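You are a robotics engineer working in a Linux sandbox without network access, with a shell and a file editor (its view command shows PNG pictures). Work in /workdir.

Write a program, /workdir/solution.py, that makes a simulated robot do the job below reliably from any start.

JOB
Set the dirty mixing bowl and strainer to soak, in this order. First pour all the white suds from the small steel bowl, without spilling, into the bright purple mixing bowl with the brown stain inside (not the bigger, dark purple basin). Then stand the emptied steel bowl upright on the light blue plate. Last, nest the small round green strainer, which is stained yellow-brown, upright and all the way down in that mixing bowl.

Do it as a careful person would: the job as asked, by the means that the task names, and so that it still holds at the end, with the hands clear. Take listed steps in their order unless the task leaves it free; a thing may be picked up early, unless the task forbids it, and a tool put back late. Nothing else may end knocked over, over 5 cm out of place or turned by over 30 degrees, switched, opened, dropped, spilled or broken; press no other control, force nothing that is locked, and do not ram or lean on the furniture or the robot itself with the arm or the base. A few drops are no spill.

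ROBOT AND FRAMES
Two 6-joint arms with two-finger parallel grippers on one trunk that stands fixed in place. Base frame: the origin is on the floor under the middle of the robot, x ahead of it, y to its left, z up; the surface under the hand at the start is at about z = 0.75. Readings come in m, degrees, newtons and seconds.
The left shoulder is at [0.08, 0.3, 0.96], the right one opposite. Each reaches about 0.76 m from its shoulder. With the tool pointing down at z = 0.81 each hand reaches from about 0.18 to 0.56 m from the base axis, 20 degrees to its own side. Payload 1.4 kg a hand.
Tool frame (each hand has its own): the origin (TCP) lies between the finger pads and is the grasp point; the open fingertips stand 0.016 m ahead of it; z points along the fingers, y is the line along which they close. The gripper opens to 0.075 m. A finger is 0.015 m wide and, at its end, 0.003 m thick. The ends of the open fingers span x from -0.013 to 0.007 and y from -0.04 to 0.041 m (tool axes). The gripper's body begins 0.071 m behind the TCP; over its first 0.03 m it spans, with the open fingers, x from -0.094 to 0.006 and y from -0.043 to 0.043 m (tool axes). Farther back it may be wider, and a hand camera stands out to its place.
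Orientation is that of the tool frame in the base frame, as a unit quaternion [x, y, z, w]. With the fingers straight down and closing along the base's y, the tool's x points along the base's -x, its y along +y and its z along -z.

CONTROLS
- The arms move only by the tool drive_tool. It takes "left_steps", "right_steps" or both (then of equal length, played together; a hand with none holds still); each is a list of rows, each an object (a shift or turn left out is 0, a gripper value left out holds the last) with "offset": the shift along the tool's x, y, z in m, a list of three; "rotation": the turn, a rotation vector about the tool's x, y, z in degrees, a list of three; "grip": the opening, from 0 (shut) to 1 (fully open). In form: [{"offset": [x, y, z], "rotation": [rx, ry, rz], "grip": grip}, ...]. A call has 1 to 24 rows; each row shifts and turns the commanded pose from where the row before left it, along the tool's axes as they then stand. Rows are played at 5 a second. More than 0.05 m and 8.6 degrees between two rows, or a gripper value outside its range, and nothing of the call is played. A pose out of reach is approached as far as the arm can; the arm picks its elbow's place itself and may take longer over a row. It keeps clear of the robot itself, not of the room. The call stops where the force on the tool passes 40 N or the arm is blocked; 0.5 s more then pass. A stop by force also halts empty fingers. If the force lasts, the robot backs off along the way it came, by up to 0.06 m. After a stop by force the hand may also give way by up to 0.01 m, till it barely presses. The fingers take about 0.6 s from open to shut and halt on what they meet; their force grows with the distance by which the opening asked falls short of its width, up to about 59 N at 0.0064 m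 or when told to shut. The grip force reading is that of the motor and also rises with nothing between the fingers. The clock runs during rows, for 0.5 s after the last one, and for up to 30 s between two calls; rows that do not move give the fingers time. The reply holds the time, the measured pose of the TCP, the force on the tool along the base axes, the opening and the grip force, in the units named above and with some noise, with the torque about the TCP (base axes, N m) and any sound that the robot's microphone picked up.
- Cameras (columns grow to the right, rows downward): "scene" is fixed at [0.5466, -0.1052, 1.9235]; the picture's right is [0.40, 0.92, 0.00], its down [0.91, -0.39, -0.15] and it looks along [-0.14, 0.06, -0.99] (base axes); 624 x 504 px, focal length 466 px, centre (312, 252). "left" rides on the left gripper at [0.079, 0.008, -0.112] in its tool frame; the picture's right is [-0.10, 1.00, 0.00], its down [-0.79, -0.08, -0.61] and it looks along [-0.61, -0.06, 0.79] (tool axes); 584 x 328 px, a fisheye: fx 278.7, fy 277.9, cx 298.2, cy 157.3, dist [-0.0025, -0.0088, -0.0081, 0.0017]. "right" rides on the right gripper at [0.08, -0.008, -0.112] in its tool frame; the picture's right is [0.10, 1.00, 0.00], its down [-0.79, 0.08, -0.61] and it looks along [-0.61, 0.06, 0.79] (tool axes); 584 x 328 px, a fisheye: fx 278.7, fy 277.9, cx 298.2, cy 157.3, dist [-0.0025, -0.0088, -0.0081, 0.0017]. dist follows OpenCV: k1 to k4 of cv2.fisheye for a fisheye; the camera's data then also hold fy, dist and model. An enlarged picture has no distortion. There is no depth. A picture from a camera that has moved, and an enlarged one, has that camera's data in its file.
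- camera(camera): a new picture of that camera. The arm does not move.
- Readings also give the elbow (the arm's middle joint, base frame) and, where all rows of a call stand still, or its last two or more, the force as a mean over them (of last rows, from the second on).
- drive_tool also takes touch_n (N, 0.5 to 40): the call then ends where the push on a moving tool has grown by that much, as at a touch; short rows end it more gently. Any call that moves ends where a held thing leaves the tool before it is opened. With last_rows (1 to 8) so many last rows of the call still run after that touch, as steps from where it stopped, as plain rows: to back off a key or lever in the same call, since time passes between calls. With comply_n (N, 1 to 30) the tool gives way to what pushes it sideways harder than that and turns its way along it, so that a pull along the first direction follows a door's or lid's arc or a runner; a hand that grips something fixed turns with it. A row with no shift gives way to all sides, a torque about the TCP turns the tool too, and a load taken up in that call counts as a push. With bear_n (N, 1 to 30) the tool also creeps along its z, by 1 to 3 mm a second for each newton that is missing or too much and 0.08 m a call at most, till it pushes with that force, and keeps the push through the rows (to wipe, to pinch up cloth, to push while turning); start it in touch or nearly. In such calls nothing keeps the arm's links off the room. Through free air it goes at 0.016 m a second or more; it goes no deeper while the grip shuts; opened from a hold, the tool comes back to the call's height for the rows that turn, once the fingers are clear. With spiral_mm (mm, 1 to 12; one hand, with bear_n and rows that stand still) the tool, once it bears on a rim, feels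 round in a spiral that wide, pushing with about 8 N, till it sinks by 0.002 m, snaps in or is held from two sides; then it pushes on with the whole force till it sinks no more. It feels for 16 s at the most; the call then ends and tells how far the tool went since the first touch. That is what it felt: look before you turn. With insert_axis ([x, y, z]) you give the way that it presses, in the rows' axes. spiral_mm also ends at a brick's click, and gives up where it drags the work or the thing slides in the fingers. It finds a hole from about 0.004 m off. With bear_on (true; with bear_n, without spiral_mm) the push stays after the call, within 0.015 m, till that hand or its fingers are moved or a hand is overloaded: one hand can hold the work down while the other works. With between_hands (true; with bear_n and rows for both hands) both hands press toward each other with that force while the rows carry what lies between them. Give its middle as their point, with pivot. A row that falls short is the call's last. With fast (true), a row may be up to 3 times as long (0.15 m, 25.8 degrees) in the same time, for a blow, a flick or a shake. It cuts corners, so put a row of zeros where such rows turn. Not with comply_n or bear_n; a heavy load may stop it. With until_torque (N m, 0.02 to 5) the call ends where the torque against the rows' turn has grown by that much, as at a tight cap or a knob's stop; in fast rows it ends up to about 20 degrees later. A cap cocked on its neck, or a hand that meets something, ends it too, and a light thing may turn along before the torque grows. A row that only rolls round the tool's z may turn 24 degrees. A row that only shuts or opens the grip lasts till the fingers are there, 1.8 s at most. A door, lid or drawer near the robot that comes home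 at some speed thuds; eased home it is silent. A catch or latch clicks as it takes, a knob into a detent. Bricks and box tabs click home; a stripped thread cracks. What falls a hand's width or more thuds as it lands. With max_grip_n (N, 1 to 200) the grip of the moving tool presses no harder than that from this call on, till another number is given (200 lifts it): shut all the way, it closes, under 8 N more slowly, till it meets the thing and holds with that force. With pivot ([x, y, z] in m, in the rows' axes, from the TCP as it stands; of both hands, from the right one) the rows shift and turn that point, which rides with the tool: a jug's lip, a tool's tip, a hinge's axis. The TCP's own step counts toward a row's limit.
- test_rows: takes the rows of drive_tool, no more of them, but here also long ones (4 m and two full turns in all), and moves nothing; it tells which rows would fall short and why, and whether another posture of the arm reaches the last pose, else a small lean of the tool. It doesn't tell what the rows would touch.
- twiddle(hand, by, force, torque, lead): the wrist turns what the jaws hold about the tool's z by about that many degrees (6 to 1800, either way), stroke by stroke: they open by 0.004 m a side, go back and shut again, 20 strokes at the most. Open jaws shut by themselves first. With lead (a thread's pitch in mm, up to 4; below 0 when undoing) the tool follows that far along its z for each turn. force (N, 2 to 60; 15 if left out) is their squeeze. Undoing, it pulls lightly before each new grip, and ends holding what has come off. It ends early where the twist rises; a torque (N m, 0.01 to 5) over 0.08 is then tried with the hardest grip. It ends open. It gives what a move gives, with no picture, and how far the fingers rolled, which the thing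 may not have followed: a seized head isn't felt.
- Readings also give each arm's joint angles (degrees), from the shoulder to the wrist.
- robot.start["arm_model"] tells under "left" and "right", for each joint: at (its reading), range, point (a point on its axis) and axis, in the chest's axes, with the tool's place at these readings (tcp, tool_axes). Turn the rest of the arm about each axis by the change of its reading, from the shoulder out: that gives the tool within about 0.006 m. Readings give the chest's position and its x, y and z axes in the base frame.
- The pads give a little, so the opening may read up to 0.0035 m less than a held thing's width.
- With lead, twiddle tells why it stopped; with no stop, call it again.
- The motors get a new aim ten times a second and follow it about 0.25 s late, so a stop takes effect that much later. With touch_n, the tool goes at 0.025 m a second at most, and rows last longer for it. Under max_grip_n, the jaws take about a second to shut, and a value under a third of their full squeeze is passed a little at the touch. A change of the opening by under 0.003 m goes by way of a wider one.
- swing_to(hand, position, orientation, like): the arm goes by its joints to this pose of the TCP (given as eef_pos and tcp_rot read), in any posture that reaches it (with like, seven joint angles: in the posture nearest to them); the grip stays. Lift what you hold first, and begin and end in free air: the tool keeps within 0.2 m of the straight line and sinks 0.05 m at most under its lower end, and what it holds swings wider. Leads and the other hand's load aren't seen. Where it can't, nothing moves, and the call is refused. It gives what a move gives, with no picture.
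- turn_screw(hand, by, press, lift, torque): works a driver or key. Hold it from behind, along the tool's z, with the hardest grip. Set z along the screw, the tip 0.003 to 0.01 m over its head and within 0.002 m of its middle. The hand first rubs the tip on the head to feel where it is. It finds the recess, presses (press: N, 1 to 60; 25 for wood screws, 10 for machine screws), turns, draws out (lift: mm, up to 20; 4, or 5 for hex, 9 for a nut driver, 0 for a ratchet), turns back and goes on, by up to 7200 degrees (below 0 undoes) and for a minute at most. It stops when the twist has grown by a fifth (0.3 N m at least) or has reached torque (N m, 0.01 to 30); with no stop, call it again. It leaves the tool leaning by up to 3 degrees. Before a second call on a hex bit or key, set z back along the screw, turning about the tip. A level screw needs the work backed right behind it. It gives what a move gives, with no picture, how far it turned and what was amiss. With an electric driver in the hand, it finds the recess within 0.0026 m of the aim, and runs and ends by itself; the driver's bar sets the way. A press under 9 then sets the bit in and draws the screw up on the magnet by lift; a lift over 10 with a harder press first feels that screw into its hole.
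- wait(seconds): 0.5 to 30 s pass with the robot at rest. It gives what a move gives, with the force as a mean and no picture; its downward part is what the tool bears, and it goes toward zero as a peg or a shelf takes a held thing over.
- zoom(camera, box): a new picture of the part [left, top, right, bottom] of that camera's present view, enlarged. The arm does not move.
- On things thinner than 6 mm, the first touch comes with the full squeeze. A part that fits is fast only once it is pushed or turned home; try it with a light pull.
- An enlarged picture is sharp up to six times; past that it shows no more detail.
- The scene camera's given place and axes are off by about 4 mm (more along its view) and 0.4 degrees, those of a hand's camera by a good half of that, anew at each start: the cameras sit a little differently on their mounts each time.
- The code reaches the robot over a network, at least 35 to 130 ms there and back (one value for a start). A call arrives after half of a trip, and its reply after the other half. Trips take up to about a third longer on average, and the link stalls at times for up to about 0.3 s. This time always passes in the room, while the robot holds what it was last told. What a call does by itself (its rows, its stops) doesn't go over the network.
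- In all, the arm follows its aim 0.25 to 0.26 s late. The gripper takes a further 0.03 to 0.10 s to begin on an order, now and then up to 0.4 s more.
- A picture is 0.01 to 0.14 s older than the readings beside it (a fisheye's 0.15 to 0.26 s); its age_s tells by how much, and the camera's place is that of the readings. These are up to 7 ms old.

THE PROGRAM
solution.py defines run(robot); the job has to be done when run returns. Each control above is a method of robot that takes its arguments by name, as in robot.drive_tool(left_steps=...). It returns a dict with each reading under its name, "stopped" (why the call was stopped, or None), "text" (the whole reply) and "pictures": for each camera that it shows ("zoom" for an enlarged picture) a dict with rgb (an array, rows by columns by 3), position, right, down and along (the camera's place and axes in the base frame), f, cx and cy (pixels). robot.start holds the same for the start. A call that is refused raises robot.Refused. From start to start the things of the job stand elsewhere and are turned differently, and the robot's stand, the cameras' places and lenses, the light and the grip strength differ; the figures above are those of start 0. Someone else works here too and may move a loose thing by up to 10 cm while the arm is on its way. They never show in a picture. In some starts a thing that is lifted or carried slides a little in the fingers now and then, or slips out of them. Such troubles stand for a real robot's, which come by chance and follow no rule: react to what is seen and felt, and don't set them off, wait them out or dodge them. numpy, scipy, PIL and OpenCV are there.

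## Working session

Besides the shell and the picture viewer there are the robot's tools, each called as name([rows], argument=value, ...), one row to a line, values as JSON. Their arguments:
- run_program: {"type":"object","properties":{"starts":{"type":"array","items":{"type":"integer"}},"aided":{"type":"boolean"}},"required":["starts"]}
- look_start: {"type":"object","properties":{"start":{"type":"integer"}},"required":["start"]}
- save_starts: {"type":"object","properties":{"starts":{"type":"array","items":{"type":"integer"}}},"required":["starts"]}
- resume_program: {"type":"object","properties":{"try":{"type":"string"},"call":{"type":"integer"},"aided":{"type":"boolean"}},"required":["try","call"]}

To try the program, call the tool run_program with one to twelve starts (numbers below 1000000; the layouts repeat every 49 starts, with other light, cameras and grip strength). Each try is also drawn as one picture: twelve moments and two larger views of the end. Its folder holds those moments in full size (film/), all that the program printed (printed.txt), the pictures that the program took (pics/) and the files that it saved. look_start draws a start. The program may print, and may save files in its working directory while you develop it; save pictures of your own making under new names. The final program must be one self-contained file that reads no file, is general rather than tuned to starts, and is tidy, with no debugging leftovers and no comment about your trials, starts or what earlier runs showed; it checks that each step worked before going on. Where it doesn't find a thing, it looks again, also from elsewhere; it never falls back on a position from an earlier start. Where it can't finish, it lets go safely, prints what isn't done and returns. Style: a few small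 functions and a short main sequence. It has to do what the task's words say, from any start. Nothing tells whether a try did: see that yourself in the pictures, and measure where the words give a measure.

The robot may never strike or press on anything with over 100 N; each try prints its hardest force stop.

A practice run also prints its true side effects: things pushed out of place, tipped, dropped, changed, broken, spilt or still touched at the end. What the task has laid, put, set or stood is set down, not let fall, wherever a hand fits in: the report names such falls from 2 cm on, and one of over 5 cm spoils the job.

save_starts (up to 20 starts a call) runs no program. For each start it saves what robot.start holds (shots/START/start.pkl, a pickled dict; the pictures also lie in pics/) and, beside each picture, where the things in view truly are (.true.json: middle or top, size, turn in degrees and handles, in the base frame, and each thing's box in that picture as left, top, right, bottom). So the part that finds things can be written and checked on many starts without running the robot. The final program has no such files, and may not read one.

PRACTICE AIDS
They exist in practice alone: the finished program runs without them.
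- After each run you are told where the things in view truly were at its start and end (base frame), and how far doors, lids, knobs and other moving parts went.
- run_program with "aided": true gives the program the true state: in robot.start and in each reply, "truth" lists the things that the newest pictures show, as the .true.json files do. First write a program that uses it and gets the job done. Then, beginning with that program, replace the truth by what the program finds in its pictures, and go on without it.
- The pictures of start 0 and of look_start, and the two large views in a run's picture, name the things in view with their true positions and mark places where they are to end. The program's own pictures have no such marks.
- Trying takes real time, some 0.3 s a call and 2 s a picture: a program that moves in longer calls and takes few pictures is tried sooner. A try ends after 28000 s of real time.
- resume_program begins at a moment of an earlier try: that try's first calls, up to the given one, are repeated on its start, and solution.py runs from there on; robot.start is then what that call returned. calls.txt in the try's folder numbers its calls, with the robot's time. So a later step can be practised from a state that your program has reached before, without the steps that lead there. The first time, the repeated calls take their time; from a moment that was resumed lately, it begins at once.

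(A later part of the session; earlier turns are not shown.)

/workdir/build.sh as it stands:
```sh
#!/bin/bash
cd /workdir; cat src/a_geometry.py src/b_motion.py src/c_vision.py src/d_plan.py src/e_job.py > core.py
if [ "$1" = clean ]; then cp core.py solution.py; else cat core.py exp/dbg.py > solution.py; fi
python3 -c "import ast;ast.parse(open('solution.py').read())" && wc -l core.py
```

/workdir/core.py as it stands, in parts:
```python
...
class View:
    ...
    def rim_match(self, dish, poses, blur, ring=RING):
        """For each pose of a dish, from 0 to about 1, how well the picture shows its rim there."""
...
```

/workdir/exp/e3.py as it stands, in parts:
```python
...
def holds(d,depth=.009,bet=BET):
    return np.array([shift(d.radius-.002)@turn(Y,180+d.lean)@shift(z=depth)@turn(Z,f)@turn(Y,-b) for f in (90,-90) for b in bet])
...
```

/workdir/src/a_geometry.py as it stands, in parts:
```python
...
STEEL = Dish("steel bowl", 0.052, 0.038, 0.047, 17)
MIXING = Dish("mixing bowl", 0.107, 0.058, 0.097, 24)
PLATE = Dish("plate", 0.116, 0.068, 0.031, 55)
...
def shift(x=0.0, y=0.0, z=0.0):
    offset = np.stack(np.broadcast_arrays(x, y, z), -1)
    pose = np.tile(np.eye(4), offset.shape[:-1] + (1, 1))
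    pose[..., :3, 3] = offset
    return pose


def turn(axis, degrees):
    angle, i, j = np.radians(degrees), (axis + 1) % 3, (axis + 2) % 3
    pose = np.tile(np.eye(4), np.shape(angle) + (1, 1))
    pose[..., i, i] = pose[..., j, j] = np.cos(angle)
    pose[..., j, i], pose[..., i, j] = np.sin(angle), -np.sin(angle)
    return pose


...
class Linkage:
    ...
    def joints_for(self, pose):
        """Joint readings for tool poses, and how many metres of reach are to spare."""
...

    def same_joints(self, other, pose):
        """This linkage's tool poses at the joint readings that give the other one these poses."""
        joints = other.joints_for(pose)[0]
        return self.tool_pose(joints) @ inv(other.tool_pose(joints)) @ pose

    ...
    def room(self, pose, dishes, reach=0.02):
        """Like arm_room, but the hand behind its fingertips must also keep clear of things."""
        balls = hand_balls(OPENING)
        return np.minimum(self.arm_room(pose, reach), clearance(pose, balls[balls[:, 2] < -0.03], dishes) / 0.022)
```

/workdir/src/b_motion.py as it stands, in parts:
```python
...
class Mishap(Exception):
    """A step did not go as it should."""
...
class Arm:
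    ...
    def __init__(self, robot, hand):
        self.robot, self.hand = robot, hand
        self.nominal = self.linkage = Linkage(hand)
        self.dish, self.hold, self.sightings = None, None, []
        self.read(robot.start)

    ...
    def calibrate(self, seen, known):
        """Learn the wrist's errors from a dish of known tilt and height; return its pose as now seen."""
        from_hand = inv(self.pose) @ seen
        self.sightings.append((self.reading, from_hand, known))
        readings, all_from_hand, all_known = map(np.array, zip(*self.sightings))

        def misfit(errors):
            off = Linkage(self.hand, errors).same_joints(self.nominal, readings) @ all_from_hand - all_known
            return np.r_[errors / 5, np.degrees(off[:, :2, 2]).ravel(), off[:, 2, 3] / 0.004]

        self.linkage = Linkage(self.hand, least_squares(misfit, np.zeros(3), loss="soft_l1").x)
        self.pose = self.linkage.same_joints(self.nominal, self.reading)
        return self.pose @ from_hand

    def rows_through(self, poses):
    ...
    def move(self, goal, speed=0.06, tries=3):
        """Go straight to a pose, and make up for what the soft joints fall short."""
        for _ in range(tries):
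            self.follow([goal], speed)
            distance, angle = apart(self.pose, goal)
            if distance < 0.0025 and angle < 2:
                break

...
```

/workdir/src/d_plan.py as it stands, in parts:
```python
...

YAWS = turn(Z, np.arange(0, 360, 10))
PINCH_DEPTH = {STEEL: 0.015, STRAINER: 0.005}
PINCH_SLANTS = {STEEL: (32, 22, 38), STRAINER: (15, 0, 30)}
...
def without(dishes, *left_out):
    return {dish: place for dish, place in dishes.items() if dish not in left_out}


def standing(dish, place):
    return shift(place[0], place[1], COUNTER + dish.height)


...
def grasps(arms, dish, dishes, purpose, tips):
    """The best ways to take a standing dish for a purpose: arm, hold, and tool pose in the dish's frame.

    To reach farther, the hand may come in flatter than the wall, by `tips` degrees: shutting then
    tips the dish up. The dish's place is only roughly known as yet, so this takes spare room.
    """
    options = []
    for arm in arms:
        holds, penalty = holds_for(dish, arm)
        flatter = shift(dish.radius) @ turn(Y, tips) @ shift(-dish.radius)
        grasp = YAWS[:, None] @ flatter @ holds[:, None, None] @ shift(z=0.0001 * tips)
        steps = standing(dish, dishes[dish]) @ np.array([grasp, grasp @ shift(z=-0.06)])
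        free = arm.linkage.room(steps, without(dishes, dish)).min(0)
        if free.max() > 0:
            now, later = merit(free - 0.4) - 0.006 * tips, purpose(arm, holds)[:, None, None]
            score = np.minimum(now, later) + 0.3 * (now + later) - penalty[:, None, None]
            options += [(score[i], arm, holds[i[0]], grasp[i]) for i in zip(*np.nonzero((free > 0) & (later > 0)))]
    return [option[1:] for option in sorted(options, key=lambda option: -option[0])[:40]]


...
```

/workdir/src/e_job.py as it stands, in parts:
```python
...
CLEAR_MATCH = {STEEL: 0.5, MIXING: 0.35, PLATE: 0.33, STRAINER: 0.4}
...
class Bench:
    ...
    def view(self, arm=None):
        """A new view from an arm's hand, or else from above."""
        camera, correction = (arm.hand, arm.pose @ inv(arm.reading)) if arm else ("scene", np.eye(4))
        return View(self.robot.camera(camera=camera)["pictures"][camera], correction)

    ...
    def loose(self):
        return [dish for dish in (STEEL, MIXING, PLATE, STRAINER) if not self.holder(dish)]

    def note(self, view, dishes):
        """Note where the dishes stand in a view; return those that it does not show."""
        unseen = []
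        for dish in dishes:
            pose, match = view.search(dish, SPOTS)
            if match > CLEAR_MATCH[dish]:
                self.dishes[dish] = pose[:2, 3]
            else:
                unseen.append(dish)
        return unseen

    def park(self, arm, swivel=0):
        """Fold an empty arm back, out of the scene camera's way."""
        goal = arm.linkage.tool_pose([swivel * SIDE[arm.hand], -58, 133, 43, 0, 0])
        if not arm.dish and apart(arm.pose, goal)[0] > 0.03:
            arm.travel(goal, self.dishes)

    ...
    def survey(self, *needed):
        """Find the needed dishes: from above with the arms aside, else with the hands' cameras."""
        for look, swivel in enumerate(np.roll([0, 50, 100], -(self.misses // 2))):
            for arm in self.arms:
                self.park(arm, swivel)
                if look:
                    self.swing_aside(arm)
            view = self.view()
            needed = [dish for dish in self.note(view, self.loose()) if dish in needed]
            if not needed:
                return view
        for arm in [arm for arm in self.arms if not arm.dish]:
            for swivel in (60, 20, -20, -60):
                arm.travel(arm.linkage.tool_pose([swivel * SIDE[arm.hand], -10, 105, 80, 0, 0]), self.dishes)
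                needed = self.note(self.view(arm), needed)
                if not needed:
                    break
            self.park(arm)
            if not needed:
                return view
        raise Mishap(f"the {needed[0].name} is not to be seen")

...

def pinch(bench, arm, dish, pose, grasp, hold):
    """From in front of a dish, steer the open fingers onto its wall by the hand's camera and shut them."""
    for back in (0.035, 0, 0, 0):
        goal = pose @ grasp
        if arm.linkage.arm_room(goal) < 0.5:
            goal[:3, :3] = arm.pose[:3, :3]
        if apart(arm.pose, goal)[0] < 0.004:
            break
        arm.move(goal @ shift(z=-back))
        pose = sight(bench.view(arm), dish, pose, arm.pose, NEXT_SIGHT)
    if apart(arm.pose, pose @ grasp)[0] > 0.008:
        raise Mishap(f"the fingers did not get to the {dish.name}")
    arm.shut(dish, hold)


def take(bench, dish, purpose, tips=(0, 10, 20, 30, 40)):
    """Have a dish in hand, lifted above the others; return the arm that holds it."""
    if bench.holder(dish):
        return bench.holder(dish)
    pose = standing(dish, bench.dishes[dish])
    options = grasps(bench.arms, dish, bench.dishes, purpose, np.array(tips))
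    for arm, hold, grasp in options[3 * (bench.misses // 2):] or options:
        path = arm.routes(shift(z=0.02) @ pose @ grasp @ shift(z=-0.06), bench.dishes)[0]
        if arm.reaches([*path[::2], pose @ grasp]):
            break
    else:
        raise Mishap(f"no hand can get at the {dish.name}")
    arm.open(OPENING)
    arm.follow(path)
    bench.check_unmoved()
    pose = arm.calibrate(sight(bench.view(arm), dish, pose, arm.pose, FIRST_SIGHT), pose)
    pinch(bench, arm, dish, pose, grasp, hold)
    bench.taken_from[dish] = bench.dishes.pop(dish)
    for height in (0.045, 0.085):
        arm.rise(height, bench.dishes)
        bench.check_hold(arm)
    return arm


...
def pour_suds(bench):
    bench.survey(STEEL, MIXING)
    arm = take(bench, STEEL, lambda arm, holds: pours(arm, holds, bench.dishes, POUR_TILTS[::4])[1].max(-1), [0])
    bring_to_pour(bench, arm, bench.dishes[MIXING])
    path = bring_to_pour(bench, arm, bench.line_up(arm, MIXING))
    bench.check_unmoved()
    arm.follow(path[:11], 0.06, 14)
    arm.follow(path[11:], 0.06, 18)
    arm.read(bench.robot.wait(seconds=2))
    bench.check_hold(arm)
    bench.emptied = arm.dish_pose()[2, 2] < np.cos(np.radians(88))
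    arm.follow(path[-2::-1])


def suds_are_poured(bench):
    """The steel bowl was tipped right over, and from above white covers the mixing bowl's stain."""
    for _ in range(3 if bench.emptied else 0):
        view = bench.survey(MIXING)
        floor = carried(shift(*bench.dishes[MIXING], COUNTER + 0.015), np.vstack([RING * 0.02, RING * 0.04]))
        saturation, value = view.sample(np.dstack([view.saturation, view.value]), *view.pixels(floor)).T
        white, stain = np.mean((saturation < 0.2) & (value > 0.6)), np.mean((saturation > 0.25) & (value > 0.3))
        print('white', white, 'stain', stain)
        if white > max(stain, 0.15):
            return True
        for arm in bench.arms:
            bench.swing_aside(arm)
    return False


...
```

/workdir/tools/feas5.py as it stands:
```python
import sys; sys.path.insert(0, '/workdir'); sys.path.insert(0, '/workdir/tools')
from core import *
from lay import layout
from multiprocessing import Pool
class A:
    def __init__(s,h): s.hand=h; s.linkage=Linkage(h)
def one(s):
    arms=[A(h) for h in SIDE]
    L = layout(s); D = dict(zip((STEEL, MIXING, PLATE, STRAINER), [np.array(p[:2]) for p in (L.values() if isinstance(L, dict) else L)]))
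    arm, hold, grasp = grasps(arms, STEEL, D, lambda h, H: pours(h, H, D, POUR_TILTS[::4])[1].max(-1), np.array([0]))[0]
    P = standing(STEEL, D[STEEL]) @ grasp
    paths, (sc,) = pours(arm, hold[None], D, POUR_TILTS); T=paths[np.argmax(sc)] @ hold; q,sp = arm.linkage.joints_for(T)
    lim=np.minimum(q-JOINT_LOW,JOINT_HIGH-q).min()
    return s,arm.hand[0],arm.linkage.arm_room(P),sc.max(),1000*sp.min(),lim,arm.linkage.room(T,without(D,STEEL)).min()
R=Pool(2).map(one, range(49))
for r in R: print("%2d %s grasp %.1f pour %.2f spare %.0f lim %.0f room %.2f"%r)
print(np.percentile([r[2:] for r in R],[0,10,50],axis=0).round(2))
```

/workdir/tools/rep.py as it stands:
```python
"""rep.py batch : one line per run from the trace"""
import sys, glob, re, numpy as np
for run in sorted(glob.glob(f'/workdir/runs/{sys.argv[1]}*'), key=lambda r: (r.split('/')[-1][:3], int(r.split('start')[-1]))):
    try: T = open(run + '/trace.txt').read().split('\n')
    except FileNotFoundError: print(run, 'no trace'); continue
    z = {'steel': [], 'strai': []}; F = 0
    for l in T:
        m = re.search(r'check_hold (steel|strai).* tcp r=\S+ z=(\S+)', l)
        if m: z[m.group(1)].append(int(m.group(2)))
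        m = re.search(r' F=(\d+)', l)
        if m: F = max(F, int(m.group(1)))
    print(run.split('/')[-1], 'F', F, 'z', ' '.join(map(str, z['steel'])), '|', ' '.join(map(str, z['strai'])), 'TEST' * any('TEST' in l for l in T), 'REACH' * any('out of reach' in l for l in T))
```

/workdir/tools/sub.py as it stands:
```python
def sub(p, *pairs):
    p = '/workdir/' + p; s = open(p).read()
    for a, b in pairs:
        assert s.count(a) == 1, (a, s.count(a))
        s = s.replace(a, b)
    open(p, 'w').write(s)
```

```bash
cd /workdir && cp -r src src_v3 && python3 - <<'EOF'
import sys; sys.path.insert(0,'tools')
from sub import sub
sub('src/a_geometry.py',
('''    def same_joints(self''','''    def spare_reach(self, pose):
        return self.joints_for(pose)[1]

    def same_joints(self'''))
sub('src/b_motion.py',
('''        self.dish, self.hold, self.sightings = None, None, []
''','''        self.dish, self.hold = None, None
        self.sightings, self.offset = [], np.eye(4)
'''),
('''        """Learn the wrist's errors from a dish of known tilt and height; return its pose as now seen."""''',
 '''        """Learn the wrist's errors and the arm's offset from a standing dish; return its pose as now seen."""'''),
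('''        return self.pose @ from_hand
''','''        self.offset = shift(*(self.pose @ from_hand - known)[:3, 3])
        return self.pose @ from_hand
'''),
('''        """Go straight to a pose, and make up for what the soft joints fall short."""
''','''        """Go straight to a pose, slowly near full stretch, and make up for what the soft joints fall short."""
        speed = min(speed, 0.01 + 0.5 * max(self.linkage.spare_reach(goal), 0))
'''))
sub('src/d_plan.py',
('''YAWS = turn(Z, np.arange(0, 360, 10))
''','''YAWS, FINE_YAWS = turn(Z, np.arange(0, 360, 10)), turn(Z, np.arange(0, 360, 3))
'''),
('''        grasp = YAWS[:, None] @ flatter @ holds[:, None, None] @ shift(z=0.0001 * tips)
        steps = standing(dish, dishes[dish]) @ np.array([grasp, grasp @ shift(z=-0.06)])
        free = arm.linkage.room(steps, without(dishes, dish)).min(0)
''','''        grasp = FINE_YAWS[:, None] @ flatter @ holds[:, None, None] @ shift(z=0.0001 * tips)
        steps = standing(dish, dishes[dish]) @ np.array([grasp, grasp @ shift(z=-0.06)])
        free = np.minimum(arm.linkage.room(steps, without(dishes, dish)).min(0),
                          arm.linkage.spare_reach(arm.offset @ steps[0]) / 0.03)
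'''),
("key=lambda option: -option[0])[:40]]","key=lambda option: -option[0])[:100]]"))
sub('src/e_job.py',
('''            if match > CLEAR_MATCH[dish]:
                self.dishes[dish] = pose[:2, 3]
            else:
                unseen.append(dish)
        return unseen
''','''            if match > CLEAR_MATCH[dish]:
                self.dishes[dish] = pose[:2, 3]
            elif not self.still_there(view, dish):
                unseen.append(dish)
        return unseen

    def still_there(self, view, dish):
        """For a dish that the robot leaves standing, a part of its rim in the same place is enough."""
        return (dish in (MIXING, PLATE) and dish in self.dishes
                and view.rim_match(dish, standing(dish, self.dishes[dish])[None], 1.5)[0] > 0.17)
'''),
('''        """Find the needed dishes: from above with the arms aside, else with the hands' cameras."""
''','''        """Find the needed dishes and any unknown one: from above with the arms aside, else by the hands."""
        needed = [dish for dish in self.loose() if dish in needed or dish not in self.dishes]
'''),
("def take(bench, dish, purpose, tips=(0, 10, 20, 30, 40)):","def take(bench, dish, purpose, tips=(0, 10, 20, 25, 30, 35, 40)):"),
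('''    pose = standing(dish, bench.dishes[dish])
    options = grasps''','''    bench.survey(dish)
    pose = standing(dish, bench.dishes[dish])
    options = grasps'''),
("options[3 * (bench.misses // 2):]","options[10 * (bench.misses // 2):]"),
('''    pinch(bench, arm, dish, pose, grasp, hold)
    bench.taken_from''','''    if arm.linkage.spare_reach(pose @ grasp) < 0.015 - 0.003 * bench.misses:
        raise Mishap(f"the {dish.name} is farther off than it seemed")
    pinch(bench, arm, dish, pose, grasp, hold)
    bench.taken_from'''),
('''    bench.survey(STEEL, MIXING)
    arm = take(''','''    bench.survey(MIXING)
    arm = take('''))
EOF
./build.sh; sed -i 's/s.linkage=Linkage(h)$/s.linkage=Linkage(h); s.offset=np.eye(4)/' tools/feas5.py; time python3 tools/feas5.py | tail -56
```

```text
840 core.py
 0 r grasp 3.9 pour 0.88 spare 47 lim 24 room 2.01
 1 r grasp 3.4 pour 0.86 spare 35 lim 18 room 1.49
 2 r grasp 3.2 pour 0.86 spare 36 lim 12 room 0.97
 3 r grasp 2.5 pour 0.87 spare 44 lim 21 room 1.76
 4 r grasp 2.4 pour 0.86 spare 34 lim 19 room 1.57
 5 r grasp 2.9 pour 0.88 spare 45 lim 22 room 1.87
 6 r grasp 4.1 pour 0.81 spare 57 lim 9 room 0.77
 7 r grasp 4.7 pour 0.85 spare 30 lim 16 room 1.35
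 8 r grasp 4.8 pour 0.85 spare 57 lim 10 room 0.84
 9 r grasp 2.5 pour 0.87 spare 39 lim 18 room 1.51
10 r grasp 2.9 pour 0.85 spare 31 lim 18 room 1.46
11 r grasp 2.7 pour 0.85 spare 32 lim 18 room 1.50
12 l grasp 1.9 pour 0.86 spare 51 lim 12 room 1.00
13 r grasp 3.9 pour 0.87 spare 43 lim 19 room 1.54
14 r grasp 3.8 pour 0.84 spare 35 lim 10 room 0.80
15 r grasp 2.5 pour 0.88 spare 46 lim 21 room 1.77
16 l grasp 3.1 pour 0.83 spare 187 lim 12 room 0.99
17 r grasp 4.4 pour 0.87 spare 40 lim 14 room 1.18
18 r grasp 4.2 pour 0.87 spare 39 lim 23 room 1.91
19 r grasp 3.8 pour 0.85 spare 31 lim 11 room 0.93
20 r grasp 4.4 pour 0.86 spare 46 lim 12 room 1.04
21 r grasp 3.9 pour 0.86 spare 33 lim 19 room 1.58
22 r grasp 4.1 pour 0.87 spare 41 lim 23 room 1.93
23 r grasp 2.4 pour 0.88 spare 49 lim 17 room 1.43
24 l grasp 2.0 pour 0.85 spare 30 lim 21 room 1.52
25 r grasp 4.0 pour 0.85 spare 31 lim 19 room 1.54
26 r grasp 6.0 pour 0.89 spare 50 lim 17 room 1.43
27 r grasp 3.8 pour 0.88 spare 45 lim 25 room 2.10
28 r grasp 3.7 pour 0.86 spare 37 lim 16 room 1.34
29 r grasp 3.1 pour 0.87 spare 70 lim 14 room 1.14
30 r grasp 2.7 pour 0.85 spare 63 lim 11 room 0.89
31 r grasp 2.5 pour 0.88 spare 49 lim 23 room 1.89
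32 r grasp 4.6 pour 0.91 spare 68 lim 23 room 1.88
33 r grasp 4.0 pour 0.84 spare 35 lim 10 room 0.80
34 r grasp 4.4 pour 0.87 spare 45 lim 14 room 1.16
35 r grasp 3.7 pour 0.87 spare 68 lim 14 room 1.18
36 r grasp 5.6 pour 0.89 spare 53 lim 18 room 1.51
37 l grasp 2.6 pour 0.83 spare 174 lim 12 room 1.02
38 r grasp 3.8 pour 0.90 spare 57 lim 24 room 2.04
39 r grasp 3.1 pour 0.84 spare 28 lim 19 room 1.39
40 r grasp 3.9 pour 0.87 spare 43 lim 13 room 1.11
41 r grasp 3.1 pour 0.82 spare 173 lim 11 room 0.91
42 r grasp 3.4 pour 0.90 spare 59 lim 20 room 1.63
43 r grasp 3.8 pour 0.88 spare 44 lim 16 room 1.34
44 r grasp 3.5 pour 0.86 spare 42 lim 12 room 0.97
45 l grasp 2.7 pour 0.83 spare 186 lim 13 room 1.06
46 r grasp 3.1 pour 0.86 spare 37 lim 19 room 1.57
47 r grasp 3.2 pour 0.88 spare 50 lim 16 room 1.35
48 r grasp 3.8 pour 0.86 spare 35 lim 12 room 0.99
[[ 1.85  0.81 27.9   9.21  0.77]
 [ 2.52  0.84 31.37 10.84  0.9 ]
 [ 3.71  0.86 44.01 17.2   1.39]]
real	0m2.721s
user	0m4.054s
sys	0m0.529s
```

```bash
cd /workdir && python3 - <<'EOF'
import sys; sys.path.insert(0,'tools')
from sub import sub
sub('src/e_job.py',
('''    bench.survey(dish)
    pose = standing(dish''','''    if dish not in bench.dishes:
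        bench.survey(dish)
    pose = standing(dish'''),
('''    bench.survey(MIXING)
    arm = take(''','''    bench.survey(STEEL, MIXING)
    arm = take('''))
EOF
./build.sh
```

```text
841 core.py
```

run_program(starts=[41,90,139,61,110,159,65,86,56,54,83,106], aided=true)

```text
start 41: the program ran to its end; ended at 136 s after 103 calls; force stops 0; side effects: none; picture: runs/022_start41/film.png
truly, at the start (base frame, m): sauce bowl middle [0.135, -0.476, 0.774], turned -122.0 degrees; mixing bowl middle [0.292, -0.292, 0.799], turned 144.0 degrees; deep plate middle [0.522, -0.088, 0.765], turned -33.0 degrees; deep strainer middle [0.573, -0.389, 0.792], turned -135.0 degrees; purple bowl top [0.292, -0.292, 0.754], turned 144.0 degrees
truly, at the end (base frame, m): sauce bowl middle [0.523, -0.092, 0.777], turned 172.0 degrees; mixing bowl middle [0.291, -0.292, 0.799], turned 144.0 degrees; deep plate middle [0.522, -0.088, 0.765], turned -33.0 degrees; deep strainer middle [0.291, -0.293, 0.796], turned -81.0 degrees; purple bowl top [0.291, -0.292, 0.754], turned 144.0 degrees
[63] white 0.6666666666666666 stain 0.0
[136] Done.

start 90: the program ran to its end; ended at 132 s after 97 calls; force stops 0; side effects: none; picture: runs/022_start90/film.png
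truly, at the start (base frame, m): sauce bowl middle [0.135, -0.476, 0.774], turned -122.0 degrees; mixing bowl middle [0.292, -0.292, 0.799], turned 144.0 degrees; deep plate middle [0.522, -0.088, 0.765], turned -33.0 degrees; deep strainer middle [0.573, -0.389, 0.792], turned -135.0 degrees; purple bowl top [0.292, -0.292, 0.754], turned 144.0 degrees
truly, at the end (base frame, m): sauce bowl middle [0.53, -0.093, 0.777], turned -165.0 degrees; mixing bowl middle [0.291, -0.292, 0.799], turned 144.0 degrees; deep plate middle [0.522, -0.088, 0.765], turned -33.0 degrees; deep strainer middle [0.291, -0.293, 0.796], turned -81.0 degrees; purple bowl top [0.291, -0.292, 0.754], turned 144.0 degrees
[61] white 0.9583333333333334 stain 0.0
[132] Done.

start 139: the program ran to its end; ended at 139 s after 100 calls; force stops 0; side effects: none; picture: runs/022_start139/film.png
truly, at the start (base frame, m): sauce bowl middle [0.135, -0.476, 0.774], turned -122.0 degrees; mixing bowl middle [0.292, -0.292, 0.799], turned 144.0 degrees; deep plate middle [0.522, -0.088, 0.765], turned -33.0 degrees; deep strainer middle [0.573, -0.389, 0.792], turned -135.0 degrees; purple bowl top [0.292, -0.292, 0.754], turned 144.0 degrees
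truly, at the end (base frame, m): sauce bowl middle [0.524, -0.093, 0.777], turned -167.0 degrees; mixing bowl middle [0.291, -0.29, 0.799], turned 143.0 degrees; deep plate middle [0.522, -0.088, 0.765], turned -33.0 degrees; deep strainer middle [0.291, -0.29, 0.796], turned -82.0 degrees; purple bowl top [0.291, -0.29, 0.754], turned 143.0 degrees
[65] white 0.8666666666666667 stain 0.0
[139] Done.

start 61: the program ran to its end; ended at 222 s after 153 calls; force stops 0; side effects: none; picture: runs/022_start61/film.png
truly, at the start (base frame, m): sauce bowl middle [0.418, -0.144, 0.773], turned -80.0 degrees; mixing bowl middle [0.53, 0.04, 0.799], turned -90.0 degrees; deep plate middle [0.568, 0.35, 0.765], turned -88.0 degrees; deep strainer middle [0.777, 0.037, 0.792], turned -124.0 degrees; purple bowl top [0.53, 0.04, 0.754], turned -90.0 degrees; rinsing basin middle [0.475, 0.705, 0.803], turned -90.0 degrees
truly, at the end (base frame, m): sauce bowl middle [0.568, 0.352, 0.777], turned -129.0 degrees; mixing bowl middle [0.517, 0.035, 0.799], turned -92.0 degrees; deep plate middle [0.568, 0.35, 0.765], turned -88.0 degrees; deep strainer middle [0.517, 0.034, 0.797], turned -84.0 degrees; purple bowl top [0.517, 0.035, 0.754], turned -92.0 degrees
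[69] white 0.525 stain 0.0
[126] Mishap: the strainer is not in the left hand
[145] Mishap: the strainer is farther off than it seemed
[222] Done.

start 110: the program ran to its end; ended at 139 s after 102 calls; force stops 0; side effects: none; picture: runs/022_start110/film.png
truly, at the start (base frame, m): sauce bowl middle [0.418, -0.144, 0.773], turned -80.0 degrees; mixing bowl middle [0.53, 0.04, 0.799], turned -90.0 degrees; deep plate middle [0.568, 0.35, 0.765], turned -88.0 degrees; deep strainer middle [0.777, 0.037, 0.792], turned -124.0 degrees; purple bowl top [0.53, 0.04, 0.754], turned -90.0 degrees; rinsing basin middle [0.475, 0.705, 0.803], turned -90.0 degrees
truly, at the end (base frame, m): sauce bowl middle [0.571, 0.346, 0.777], turned -51.0 degrees; mixing bowl middle [0.528, 0.038, 0.799], turned -90.0 degrees; deep plate middle [0.568, 0.35, 0.765], turned -88.0 degrees; deep strainer middle [0.528, 0.038, 0.797], turned -126.0 degrees; purple bowl top [0.528, 0.038, 0.754], turned -90.0 degrees
[62] white 0.5583333333333333 stain 0.0
[139] Done.

start 159: the program ran to its end; ended at 149 s after 108 calls; force stops 0; side effects: none; picture: runs/022_start159/film.png
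truly, at the start (base frame, m): sauce bowl middle [0.418, -0.144, 0.773], turned -80.0 degrees; mixing bowl middle [0.53, 0.04, 0.799], turned -90.0 degrees; deep plate middle [0.568, 0.35, 0.765], turned -88.0 degrees; deep strainer middle [0.777, 0.037, 0.792], turned -124.0 degrees; purple bowl top [0.53, 0.04, 0.754], turned -90.0 degrees; rinsing basin middle [0.475, 0.705, 0.803], turned -90.0 degrees
truly, at the end (base frame, m): sauce bowl middle [0.572, 0.351, 0.777], turned -125.0 degrees; mixing bowl middle [0.53, 0.042, 0.799], turned -88.0 degrees; deep plate middle [0.568, 0.35, 0.765], turned -88.0 degrees; deep strainer middle [0.529, 0.043, 0.797], turned -123.0 degrees; purple bowl top [0.53, 0.042, 0.754], turned -88.0 degrees
[69] white 0.7833333333333333 stain 0.0
[149] Done.

start 65: the program ran to its end; ended at 165 s after 122 calls; force stops 0; side effects: none; picture: runs/022_start65/film.png
truly, at the start (base frame, m): sauce bowl middle [0.438, 0.021, 0.773], turned -45.0 degrees; mixing bowl middle [0.293, 0.254, 0.799], turned -47.0 degrees; deep plate middle [0.058, 0.512, 0.765], turned 179.0 degrees; deep strainer middle [0.503, 0.465, 0.792], turned 146.0 degrees; purple bowl top [0.293, 0.254, 0.754], turned -47.0 degrees; scouring pad middle [0.636, 0.643, 0.761]
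truly, at the end (base frame, m): sauce bowl middle [0.062, 0.515, 0.777], turned 58.0 degrees; mixing bowl middle [0.292, 0.255, 0.799], turned -48.0 degrees; deep plate middle [0.058, 0.512, 0.765], turned 179.0 degrees; deep strainer middle [0.292, 0.255, 0.796], turned 87.0 degrees; purple bowl top [0.292, 0.255, 0.754], turned -48.0 degrees
[65] white 1.0 stain 0.0
[165] Done.

start 86: the program ran to its end; ended at 142 s after 103 calls; force stops 0; side effects: none; picture: runs/022_start86/film.png
truly, at the start (base frame, m): sauce bowl middle [0.451, 0.03, 0.773], turned -62.0 degrees; mixing bowl middle [0.307, 0.248, 0.799], turned 142.0 degrees; deep plate middle [0.103, 0.504, 0.765], turned 154.0 degrees; deep strainer middle [0.496, 0.51, 0.792], turned 50.0 degrees; purple bowl top [0.307, 0.248, 0.754], turned 142.0 degrees; scouring pad middle [0.671, 0.608, 0.761]
truly, at the end (base frame, m): sauce bowl middle [0.101, 0.507, 0.777], turned 37.0 degrees; mixing bowl middle [0.307, 0.246, 0.799], turned 142.0 degrees; deep plate middle [0.103, 0.504, 0.765], turned 154.0 degrees; deep strainer middle [0.307, 0.247, 0.796], turned -15.0 degrees; purple bowl top [0.307, 0.246, 0.754], turned 142.0 degrees
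[68] white 0.925 stain 0.0
[142] Done.

start 56: the program ran to its end; ended at 181 s after 134 calls; force stops 0; side effects: none; picture: runs/022_start56/film.png
truly, at the start (base frame, m): sauce bowl middle [0.567, -0.281, 0.773], turned 156.0 degrees; mixing bowl middle [0.45, -0.004, 0.799], turned 175.0 degrees; deep plate middle [0.541, 0.258, 0.765], turned -89.0 degrees; deep strainer middle [0.761, -0.013, 0.792], turned 107.0 degrees; purple bowl top [0.45, -0.004, 0.754], turned 175.0 degrees; rinsing basin middle [0.475, 0.605, 0.803], turned -90.0 degrees
truly, at the end (base frame, m): sauce bowl middle [0.537, 0.268, 0.777], turned -166.0 degrees; mixing bowl middle [0.449, -0.005, 0.799], turned 174.0 degrees; deep plate middle [0.541, 0.258, 0.765], turned -89.0 degrees; deep strainer middle [0.449, -0.005, 0.797], turned 124.0 degrees; purple bowl top [0.449, -0.005, 0.754], turned 174.0 degrees
[67] white 0.7833333333333333 stain 0.0
[181] Done.

start 54: the program ran to its end; ended at 163 s after 119 calls; force stops 0; side effects: none; picture: runs/022_start54/film.png
truly, at the start (base frame, m): sauce bowl middle [0.425, -0.187, 0.773], turned -59.0 degrees; mixing bowl middle [0.457, 0.008, 0.799], turned -91.0 degrees; deep plate middle [0.447, 0.275, 0.765], turned 4.0 degrees; deep strainer middle [0.754, 0.014, 0.792], turned -145.0 degrees; purple bowl top [0.457, 0.008, 0.754], turned -91.0 degrees; rinsing basin middle [0.475, 0.705, 0.803], turned -90.0 degrees
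truly, at the end (base frame, m): sauce bowl middle [0.447, 0.28, 0.777], turned -44.0 degrees; mixing bowl middle [0.454, 0.008, 0.799], turned -92.0 degrees; deep plate middle [0.447, 0.275, 0.765], turned 4.0 degrees; deep strainer middle [0.455, 0.009, 0.796], turned -160.0 degrees; purple bowl top [0.454, 0.008, 0.754], turned -92.0 degrees
[65] white 0.7 stain 0.0
[163] Done.

start 83: the program ran to its end; ended at 164 s after 122 calls; force stops 0; side effects: none; picture: runs/022_start83/film.png
truly, at the start (base frame, m): sauce bowl middle [0.525, -0.293, 0.773], turned 131.0 degrees; mixing bowl middle [0.478, -0.069, 0.799], turned 164.0 degrees; deep plate middle [0.472, 0.258, 0.765], turned 78.0 degrees; deep strainer middle [0.774, 0.016, 0.792], turned -89.0 degrees; purple bowl top [0.478, -0.069, 0.754], turned 164.0 degrees; rinsing basin middle [0.475, 0.605, 0.803], turned -90.0 degrees
truly, at the end (base frame, m): sauce bowl middle [0.472, 0.27, 0.777], turned 132.0 degrees; mixing bowl middle [0.479, -0.067, 0.799], turned 166.0 degrees; deep plate middle [0.472, 0.258, 0.765], turned 78.0 degrees; deep strainer middle [0.479, -0.067, 0.796], turned -105.0 degrees; purple bowl top [0.479, -0.067, 0.754], turned 166.0 degrees
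[62] white 0.7916666666666666 stain 0.0
[164] Done.

start 106: the program ran to its end; ended at 172 s after 130 calls; force stops 0; side effects: none; picture: runs/022_start106/film.png
truly, at the start (base frame, m): sauce bowl middle [0.584, -0.261, 0.773], turned -104.0 degrees; mixing bowl middle [0.521, -0.023, 0.799], turned 166.0 degrees; deep plate middle [0.573, 0.338, 0.765], turned 71.0 degrees; deep strainer middle [0.767, -0.035, 0.792], turned 86.0 degrees; purple bowl top [0.521, -0.023, 0.754], turned 166.0 degrees; rinsing basin middle [0.475, 0.655, 0.803], turned -90.0 degrees
truly, at the end (base frame, m): sauce bowl middle [0.572, 0.347, 0.777], turned -54.0 degrees; mixing bowl middle [0.519, -0.024, 0.799], turned 167.0 degrees; deep plate middle [0.573, 0.338, 0.765], turned 71.0 degrees; deep strainer middle [0.519, -0.023, 0.796], turned 81.0 degrees; purple bowl top [0.519, -0.024, 0.754], turned 167.0 degrees
[64] white 1.0 stain 0.0
[172] Done.
```

```bash
cd /workdir && awk '$2>95' runs/022_start61/trace.txt | grep -v "search mixing\|search plate\|search steel" | cut -c1-260 | head -90; python3 tools/rep.py 022
```

```text
 65   95.5 rests_on/survey/park/travel l n=17 p=[0.269 0.302 1.078] q=[  2 -59 132  43  -2   1] g=0.0253 F=3 lag=[-2  0 -4]/[0 1 0] 
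 66   95.5     rests_on/survey/search strainer 0.93 [0.78  0.028]
 67   95.5     rests_on/survey/search strainer 0.93 [0.78  0.028]
 69   99.3 nest_strainer/take/open l n=2 p=[0.268 0.302 1.078] q=[  2 -59 133  43  -2   1] g=0.0453 F=3 lag=[-1  0 -4]/[0 1 0] 
 70  104.5 nest_strainer/take l n=23 p=[0.674 0.111 0.861] q=[ -9  55  79 -12 -17 -68] g=0.0453 F=5 lag=[ 2 -3  0]/[0 0 0] 
 71  104.5     nest_strainer/take/check_unmoved/search strainer 0.93 [0.78  0.028]
 72  104.5     #24 sight strainer 0.54 d=[ -1.   7. -10.] dn=[1. 0.] n=[1. 0.] tcp r=133 z=44
 72  104.5     calibrated left [-2.7 -0.2 -4.7] n=[-0.2 -0.3] dz=-3
 73  108.5 nest_strainer/take/pinch/move l n=10 p=[0.703 0.103 0.835] q=[-10  64  67 -11 -17 -68] g=0.0453 F=10 lag=[-1 -3 -5]/[0 1 0] 
 74  109.9 nest_strainer/take/pinch/move l n=4 p=[0.701 0.103 0.834] q=[-10  64  66 -10 -17 -68] g=0.0453 F=1 lag=[-3 -3 -8]/[0 1 0] 
 75  111.2 nest_strainer/take/pinch/move l n=3 p=[0.699 0.102 0.831] q=[-10  64  66 -10 -17 -68] g=0.0453 F=7 lag=[-3 -1 -8]/[0 1 0] 
 76  111.2     #25 sight strainer 0.55 d=[ 5.  0. -1.] dn=[-0. -0.] n=[-0. -0.] tcp r=111 z=15
 77  115.3 nest_strainer/take/pinch/move l n=16 p=[0.729 0.09  0.809] q=[-10  77  47  -2 -17 -68] g=0.0453 F=5 lag=[-1 -2 -5]/[0 1 0] 
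 78  116.8 nest_strainer/take/pinch/move l n=4 p=[0.731 0.088 0.81 ] q=[-11  77  45  -1 -16 -69] g=0.0453 F=6 lag=[-1 -2 -2]/[0 0 0] 
 79  118.1 nest_strainer/take/pinch/move l n=4 p=[0.731 0.089 0.811] q=[-11  77  46  -2 -16 -69] g=0.0453 F=1 lag=[-1 -1  0]/[0 0 0] 
 80  118.1     #26 sight strainer 0.52 d=[4. 1. 2.] dn=[0. 0.] n=[-0. -0.] tcp r=80 z=-7
 81  119.8 nest_strainer/take/pinch/move l n=4 p=[0.733 0.089 0.814] q=[-10  77  45  -1 -16 -69] g=0.0453 F=10 lag=[ 1 -1  1]/[0 0 0] 
 82  119.8     #27 sight strainer 0.51 d=[ 3.  1. -0.] dn=[-0. -0.] n=[-1. -0.] tcp r=80 z=-3
 83  121.5 nest_strainer/take/pinch/move l n=4 p=[0.739 0.09  0.821] q=[-10  78  41   1 -16 -69] g=0.0453 F=8 lag=[ 0  0 -5]/[0 0 0] str=[0.782, 0.033, 0.792]/0 
 84  123.1 nest_strainer/take/pinch/move l n=5 p=[0.739 0.09  0.818] q=[-10  79  41   1 -16 -69] g=0.0453 F=5 lag=[-1  2 -8]/[0 0 0] 
 85  124.5 nest_strainer/take/pinch/move l n=4 p=[0.738 0.091 0.814] q=[-10  79  41   1 -16 -68] g=0.0453 F=2 lag=[-1  2 -7]/[0 1 0] 
 86  124.5     #28 sight strainer 0.51 d=[ 7. -1. -0.] dn=[-0. -0.] n=[-1. -0.] tcp r=85 z=-3
 87  126.2 nest_strainer/take/pinch/shut l n=2 p=[0.738 0.091 0.814] q=[-10  79  41   1 -16 -68] g=0.0 F=2 lag=[-1  1 -7]/[0 1 0] str=[0.823, 0.002, 0.792]/0 
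 87  126.2 ## Mishap: the strainer is not in the left hand
 88  127.4 back_off/open l n=2 p=[0.738 0.091 0.814] q=[-10  79  41   1 -16 -68] g=0.02 F=3 lag=[-1  1 -7]/[0 1 0] 
 90  129.5 back_off l n=7 p=[0.696 0.115 0.819] q=[ -9  65  68 -10 -18 -67] g=0.02 F=6 lag=[ 2 -1 11]/[ 0 -1  0] 
 92  131.6 back_off/rise l n=7 p=[0.696 0.115 0.855] q=[ -9  60  68  -6 -18 -67] g=0.02 F=2 lag=[ 1 -1 15]/[ 0 -1  0] 
 94  136.9 rests_on/survey/park/travel l n=23 p=[0.27  0.303 1.081] q=[  3 -58 131  43  -3   1] g=0.02 F=2 lag=[-1 -1 -3]/[0 1 0] 
 95  136.9     rests_on/survey/search strainer 0.88 [ 0.825 -0.007]
 97  139.4 nest_strainer/take/open r n=2 p=[ 0.266 -0.299  1.072] q=[  1 -59 133  44  -1   0] g=0.045 F=1 lag=[ 1 -1  1]/[ 0 -1  0] 
 98  144.8 nest_strainer/take r n=24 p=[ 0.699 -0.045  0.888] q=[ 19  57  71 -10  -4  91] g=0.045 F=7 lag=[ 2  3 -2]/[0 0 0] 
 99  144.8     nest_strainer/take/check_unmoved/search strainer 0.88 [ 0.825 -0.007]
100  144.8     #31 sight strainer 0.57 d=[8. 9. 6.] dn=[-3. -1.] n=[-3. -1.] tcp r=139 z=55
100  144.8     calibrated right [ 1.1 -0.1 -0.5] n=[-1.8 -0.4] dz=-2
100  144.8 ## Mishap: the strainer is farther off than it seemed
101  147.2 back_off/open r n=2 p=[ 0.699 -0.045  0.888] q=[ 19  57  71 -10  -4  92] g=0.045 F=7 lag=[ 2  3 -3]/[0 0 0] 
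103  149.3 back_off r n=7 p=[ 0.658 -0.055  0.897] q=[ 19  47  86 -15  -4  92] g=0.045 F=3 lag=[ 0  1 12]/[ 1 -1  0] 
105  151.4 back_off/rise r n=7 p=[ 0.657 -0.056  0.935] q=[19 43 85 -9 -4 92] g=0.045 F=4 lag=[ 1  2 14]/[ 0 -1  0] 
107  154.3 rests_on/survey/park/travel l n=11 p=[0.193 0.459 1.069] q=[ 49 -58 133  43   1   0] g=0.02 F=2 lag=[1 1 0]/[0 0 0] 
109  159.8 rests_on/survey/park/travel r n=24 p=[ 0.262 -0.464  1.096] q=[-41 -45 126  36   0  13] g=0.045 F=2 lag=[-3  1 -2]/[0 0 0] 
110  161.4 rests_on/survey/park/travel r n=5 p=[ 0.193 -0.458  1.077] q=[-52 -59 132  44   2   1] g=0.045 F=3 lag=[-1  1 -4]/[0 1 0] 
111  161.4     rests_on/survey/search strainer 0.88 [ 0.825 -0.007]
113  163.7 nest_strainer/take/open r n=2 p=[ 0.193 -0.458  1.077] q=[-52 -58 132  44   2   1] g=0.045 F=4 lag=[-1  1 -4]/[0 1 0] 
114  169.1 nest_strainer/take r n=24 p=[ 0.685 -0.161  0.955] q=[ 11  40  83  -5 -10  77] g=0.045 F=6 lag=[ 4  1 -2]/[ 0 -1  0] 
115  171.3 nest_strainer/take r n=8 p=[ 0.691 -0.047  0.88 ] q=[ 21  56  75 -13 -12  89] g=0.045 F=6 lag=[ 3  4 -3]/[0 0 0] 
116  171.3     nest_strainer/take/check_unmoved/search strainer 0.88 [ 0.825 -0.007]
117  171.3     #34 sight strainer 0.52 d=[ 7.  8. -1.] dn=[-2. -0.] n=[-2. -0.] tcp r=145 z=46
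117  171.3     calibrated right [ 1.1  0.4 -0.7] n=[-1.5 -0.3] dz=-2
118  176.0 nest_strainer/take/pinch/move r n=14 p=[ 0.73  -0.031  0.853] q=[ 21  69  59 -14 -12  89] g=0.045 F=8 lag=[ 0  0 -8]/[0 0 0] 
119  177.4 nest_strainer/take/pinch/move r n=4 p=[ 0.729 -0.033  0.848] q=[ 21  69  59 -14 -12  89] g=0.045 F=2 lag=[-2 -2 -8]/[-1  1  0] 
120  178.6 nest_strainer/take/pinch/move r n=3 p=[ 0.725 -0.036  0.839] q=[ 21  69  60 -13 -13  89] g=0.045 F=4 lag=[ 0 -2  1]/[0 0 0] 
121  178.6     #35 sight strainer 0.48 d=[ 1. -3.  2.] dn=[-0.  0.] n=[-2.  0.] tcp r=110 z=2
122  183.1 nest_strainer/take/pinch/move r n=18 p=[ 0.758 -0.033  0.844] q=[ 20  79  39  -4 -12  88] g=0.045 F=11 lag=[ 0 -3 -7]/[-1  0  0] str=[0.831, 0.005, 0.792]/0 
123  185.1 nest_strainer/take/pinch/move r n=7 p=[ 0.76  -0.034  0.836] q=[ 20  81  36  -3 -12  88] g=0.045 F=7 lag=[-1 -4 -9]/[0 0 0] str=[0.832, 0.006, 0.792]/0 
124  185.1     #36 sight strainer 0.45 d=[4. 4. 0.] dn=[ 0. -0.] n=[-1. -0.] tcp r=83 z=-2
125  187.0 nest_strainer/take/pinch/move r n=5 p=[ 0.763 -0.032  0.836] q=[ 20  83  32  -1 -12  88] g=0.045 F=9 lag=[-1 -2 -9]/[-1  1  0] 
126  187.0     #37 sight strainer 0.46 d=[ 1.  1. -0.] dn=[0. 0.] n=[-1.  0.] tcp r=81 z=-3
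127  188.7 nest_strainer/take/pinch/shut r n=2 p=[ 0.762 -0.032  0.835] q=[ 20  83  32  -1 -12  88] g=0.0034 F=7 lag=[ 0 -2 -8]/[-1  0  0] str=[0.849, 0.011, 0.849]/40 
129  191.2 nest_strainer/take/rise r n=9 p=[ 0.722 -0.053  0.851] q=[ 20  65  62 -10 -11  88] g=0.0034 F=9 lag=[ 4 -2 21]/[ 1 -3  0] mix=[0.521, 0.04, 0.799]/0 str=[0.809, -0.01, 0.858]/37 
130  191.2     #38 check_hold strainer 0.62 d=[ -3.  -2. -11.] dn=[-1.  3.] n=[-30. -17.] tcp r=87 z=5
132  194.4 nest_strainer/take/rise r n=11 p=[ 0.718 -0.055  0.932] q=[ 20  57  60   1 -11  88] g=0.0034 F=3 lag=[ 4 -1 25]/[ 1 -2  0] str=[0.806, -0.012, 0.939]/37 
133  194.4     #39 check_hold strainer 0.63 d=[-1.  1. -1.] dn=[0. 0.] n=[-30. -17.] tcp r=88 z=6
135  197.8 nest_strainer/set_down/travel r n=12 p=[ 0.481 -0.037  0.986] q=[ 31  25  77  48 -11  72] g=0.0034 F=6 lag=[-2  1  8]/[ 0 -1  0] str=[0.538, 0.026, 0.936]/1 
136  197.8     #40 check_hold strainer 0.58 d=[ 0. -1.  1.] dn=[1. 0.] n=[-2. -1.] tcp r=87 z=6
137  197.8     #41 line_up strainer 0.95 d=[5. 9. 1.] dn=[-1. -1.] n=[-2.  0.] tcp r=10 z=-0
137  197.8     #40 sight mixing bowl 0.22 d=[ 1.  2. -1.] dn=[-0. -0.] n=[-0. -0.] tcp r=20 z=133
138  202.3 nest_strainer/set_down/move r n=12 p=[ 0.462 -0.022  0.932] q=[ 34  26  88  38 -12  74] g=0.0034 F=1 lag=[ 2  1 -2]/[ 0 -1  0] str=[0.518, 0.039, 0.881]/0 
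139  203.7 nest_strainer/set_down/move r n=4 p=[ 0.464 -0.022  0.922] q=[ 34  27  89  37 -13  75] g=0.0034 F=2 lag=[ 3  1 -3]/[ 0  0 -1] str=[0.521, 0.04, 0.871]/1 
140  203.7     #42 check_hold strainer 0.60 d=[1. 1. 0.] dn=[-1. -0.] n=[-0.  0.] tcp r=87 z=5
140  203.7     #42 sight mixing bowl 0.21 d=[-1.  0. -1.] dn=[ 0. -0.] n=[-0. -0.] tcp r=1 z=68
141  206.6 nest_strainer/set_down/move r n=9 p=[ 0.466 -0.022  0.875] q=[ 34  30  95  27 -12  75] g=0.0034 F=2 lag=[ 2  1 -3]/[ 0 -1  0] str=[0.522, 0.041, 0.824]/1 
142  206.6     #43 check_hold strainer 0.63 d=[-1. -1. -0.] dn=[ 0. -1.] n=[-0.  0.] tcp r=88 z=6
143  208.4 nest_strainer/set_down/move r n=5 p=[ 0.465 -0.021  0.862] q=[ 34  31  97  24 -12  75] g=0.0034 F=2 lag=[ 2  0 -4]/[1 0 0] str=[0.521, 0.04, 0.811]/1 
144  208.4     #44 check_hold strainer 0.66 d=[ 0.  1. -1.] dn=[0. 0.] n=[-0. -0.] tcp r=87 z=7
145  210.2 nest_strainer/set_down/move r n=4 p=[ 0.465 -0.021  0.851] q=[ 34  32  98  22 -12  75] g=0.0034 F=3 lag=[ 2  0 -5]/[0 0 0] str=[0.521, 0.042, 0.801]/1 
146  210.2     #45 check_hold strainer 0.68 d=[-0.  0.  0.] dn=[-0.  0.] n=[-0. -0.] tcp r=88 z=6
147  211.6 nest_strainer/set_down/let_go/open r n=2 p=[ 0.467 -0.019  0.853] q=[ 34  32  98  21 -12  75] g=0.0086 F=2 lag=[ 0 -2 -6]/[0 1 0] str=[0.521, 0.041, 0.801]/3 
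148  214.1 nest_strainer/set_down/let_go r n=9 p=[ 0.451 -0.026  0.884] q=[ 34  26  98  28 -12  76] g=0.0246 F=3 lag=[-1  2  8]/[0 0 0] mix=[0.517, 0.035, 0.799]/0 str=[0.517, 0.034, 0.797]/1 
150  216.3 nest_strainer/set_down/rise r n=8 p=[ 0.449 -0.027  0.932] q=[ 34  24  91  39 -12  76] g=0.0246 F=2 lag=[ 1  2 10]/[ 1 -1  0] 
152  221.7 rests_on/survey/park/travel r n=23 p=[ 0.192 -0.46   1.075] q=[-52 -58 132  43   3   0] g=0.0246 F=3 lag=[-1  0 -6]/[0 0 0] 
153  221.7     rests_on/survey/search strainer 0.99 [0.52  0.025]
153  221.7 ## Done.
022_start41 F 7 z -12 -12 -10 -9 -5 -7 -10 -10 -11 | -5 -5 -4 -5 -3 -2 -2  
022_start54 F 9 z -12 -12 -10 -10 -8 -8 -12 -12 -12 -13 -13 | 0 0 -1 0 1 0 0  
022_start56 F 10 z -12 -10 -10 -11 -8 -11 -11 -11 -10 -9 -9 | -7 -6 -5 -4 -4 -4 -5  
022_start61 F 11 z -14 -16 -15 -14 -14 -16 -16 -15 -15 | 5 6 6 5 6 7 6  
022_start65 F 9 z -15 -15 -15 -15 -15 -15 -15 -15 -14 | -5 -4 -5 -5 -4 -4 -3  
022_start83 F 9 z -12 -11 -11 -11 -7 -10 -10 -10 -10 -10 -9 | -7 -8 -7 -7 -6 -7 -7  
022_start86 F 10 z -14 -12 -10 -10 -11 -12 -11 -12 -12 | -7 -5 -5 -5 -5 -4 -5  
022_start90 F 6 z -15 -16 -16 -16 -15 -16 -16 -16 -16 | -5 -4 -5 -4 -3 3 3  
022_start106 F 10 z -11 -10 -10 -10 -6 -7 -12 -12 -11 -11 -12 | -4 -3 -4 -4 -3 -3 -3  
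022_start110 F 10 z -12 -13 -13 -13 -10 -9 -7 -7 -7 | 9 9 11 11 10 12 12  
022_start139 F 6 z -18 -18 -18 -17 -15 -13 -15 -14 -14 | -7 -6 -6 -6 -4 -4 -4  
022_start159 F 13 z -16 -17 -16 -17 -16 -16 -17 -17 -17 | 8 10 11 12 12 11 11  
```

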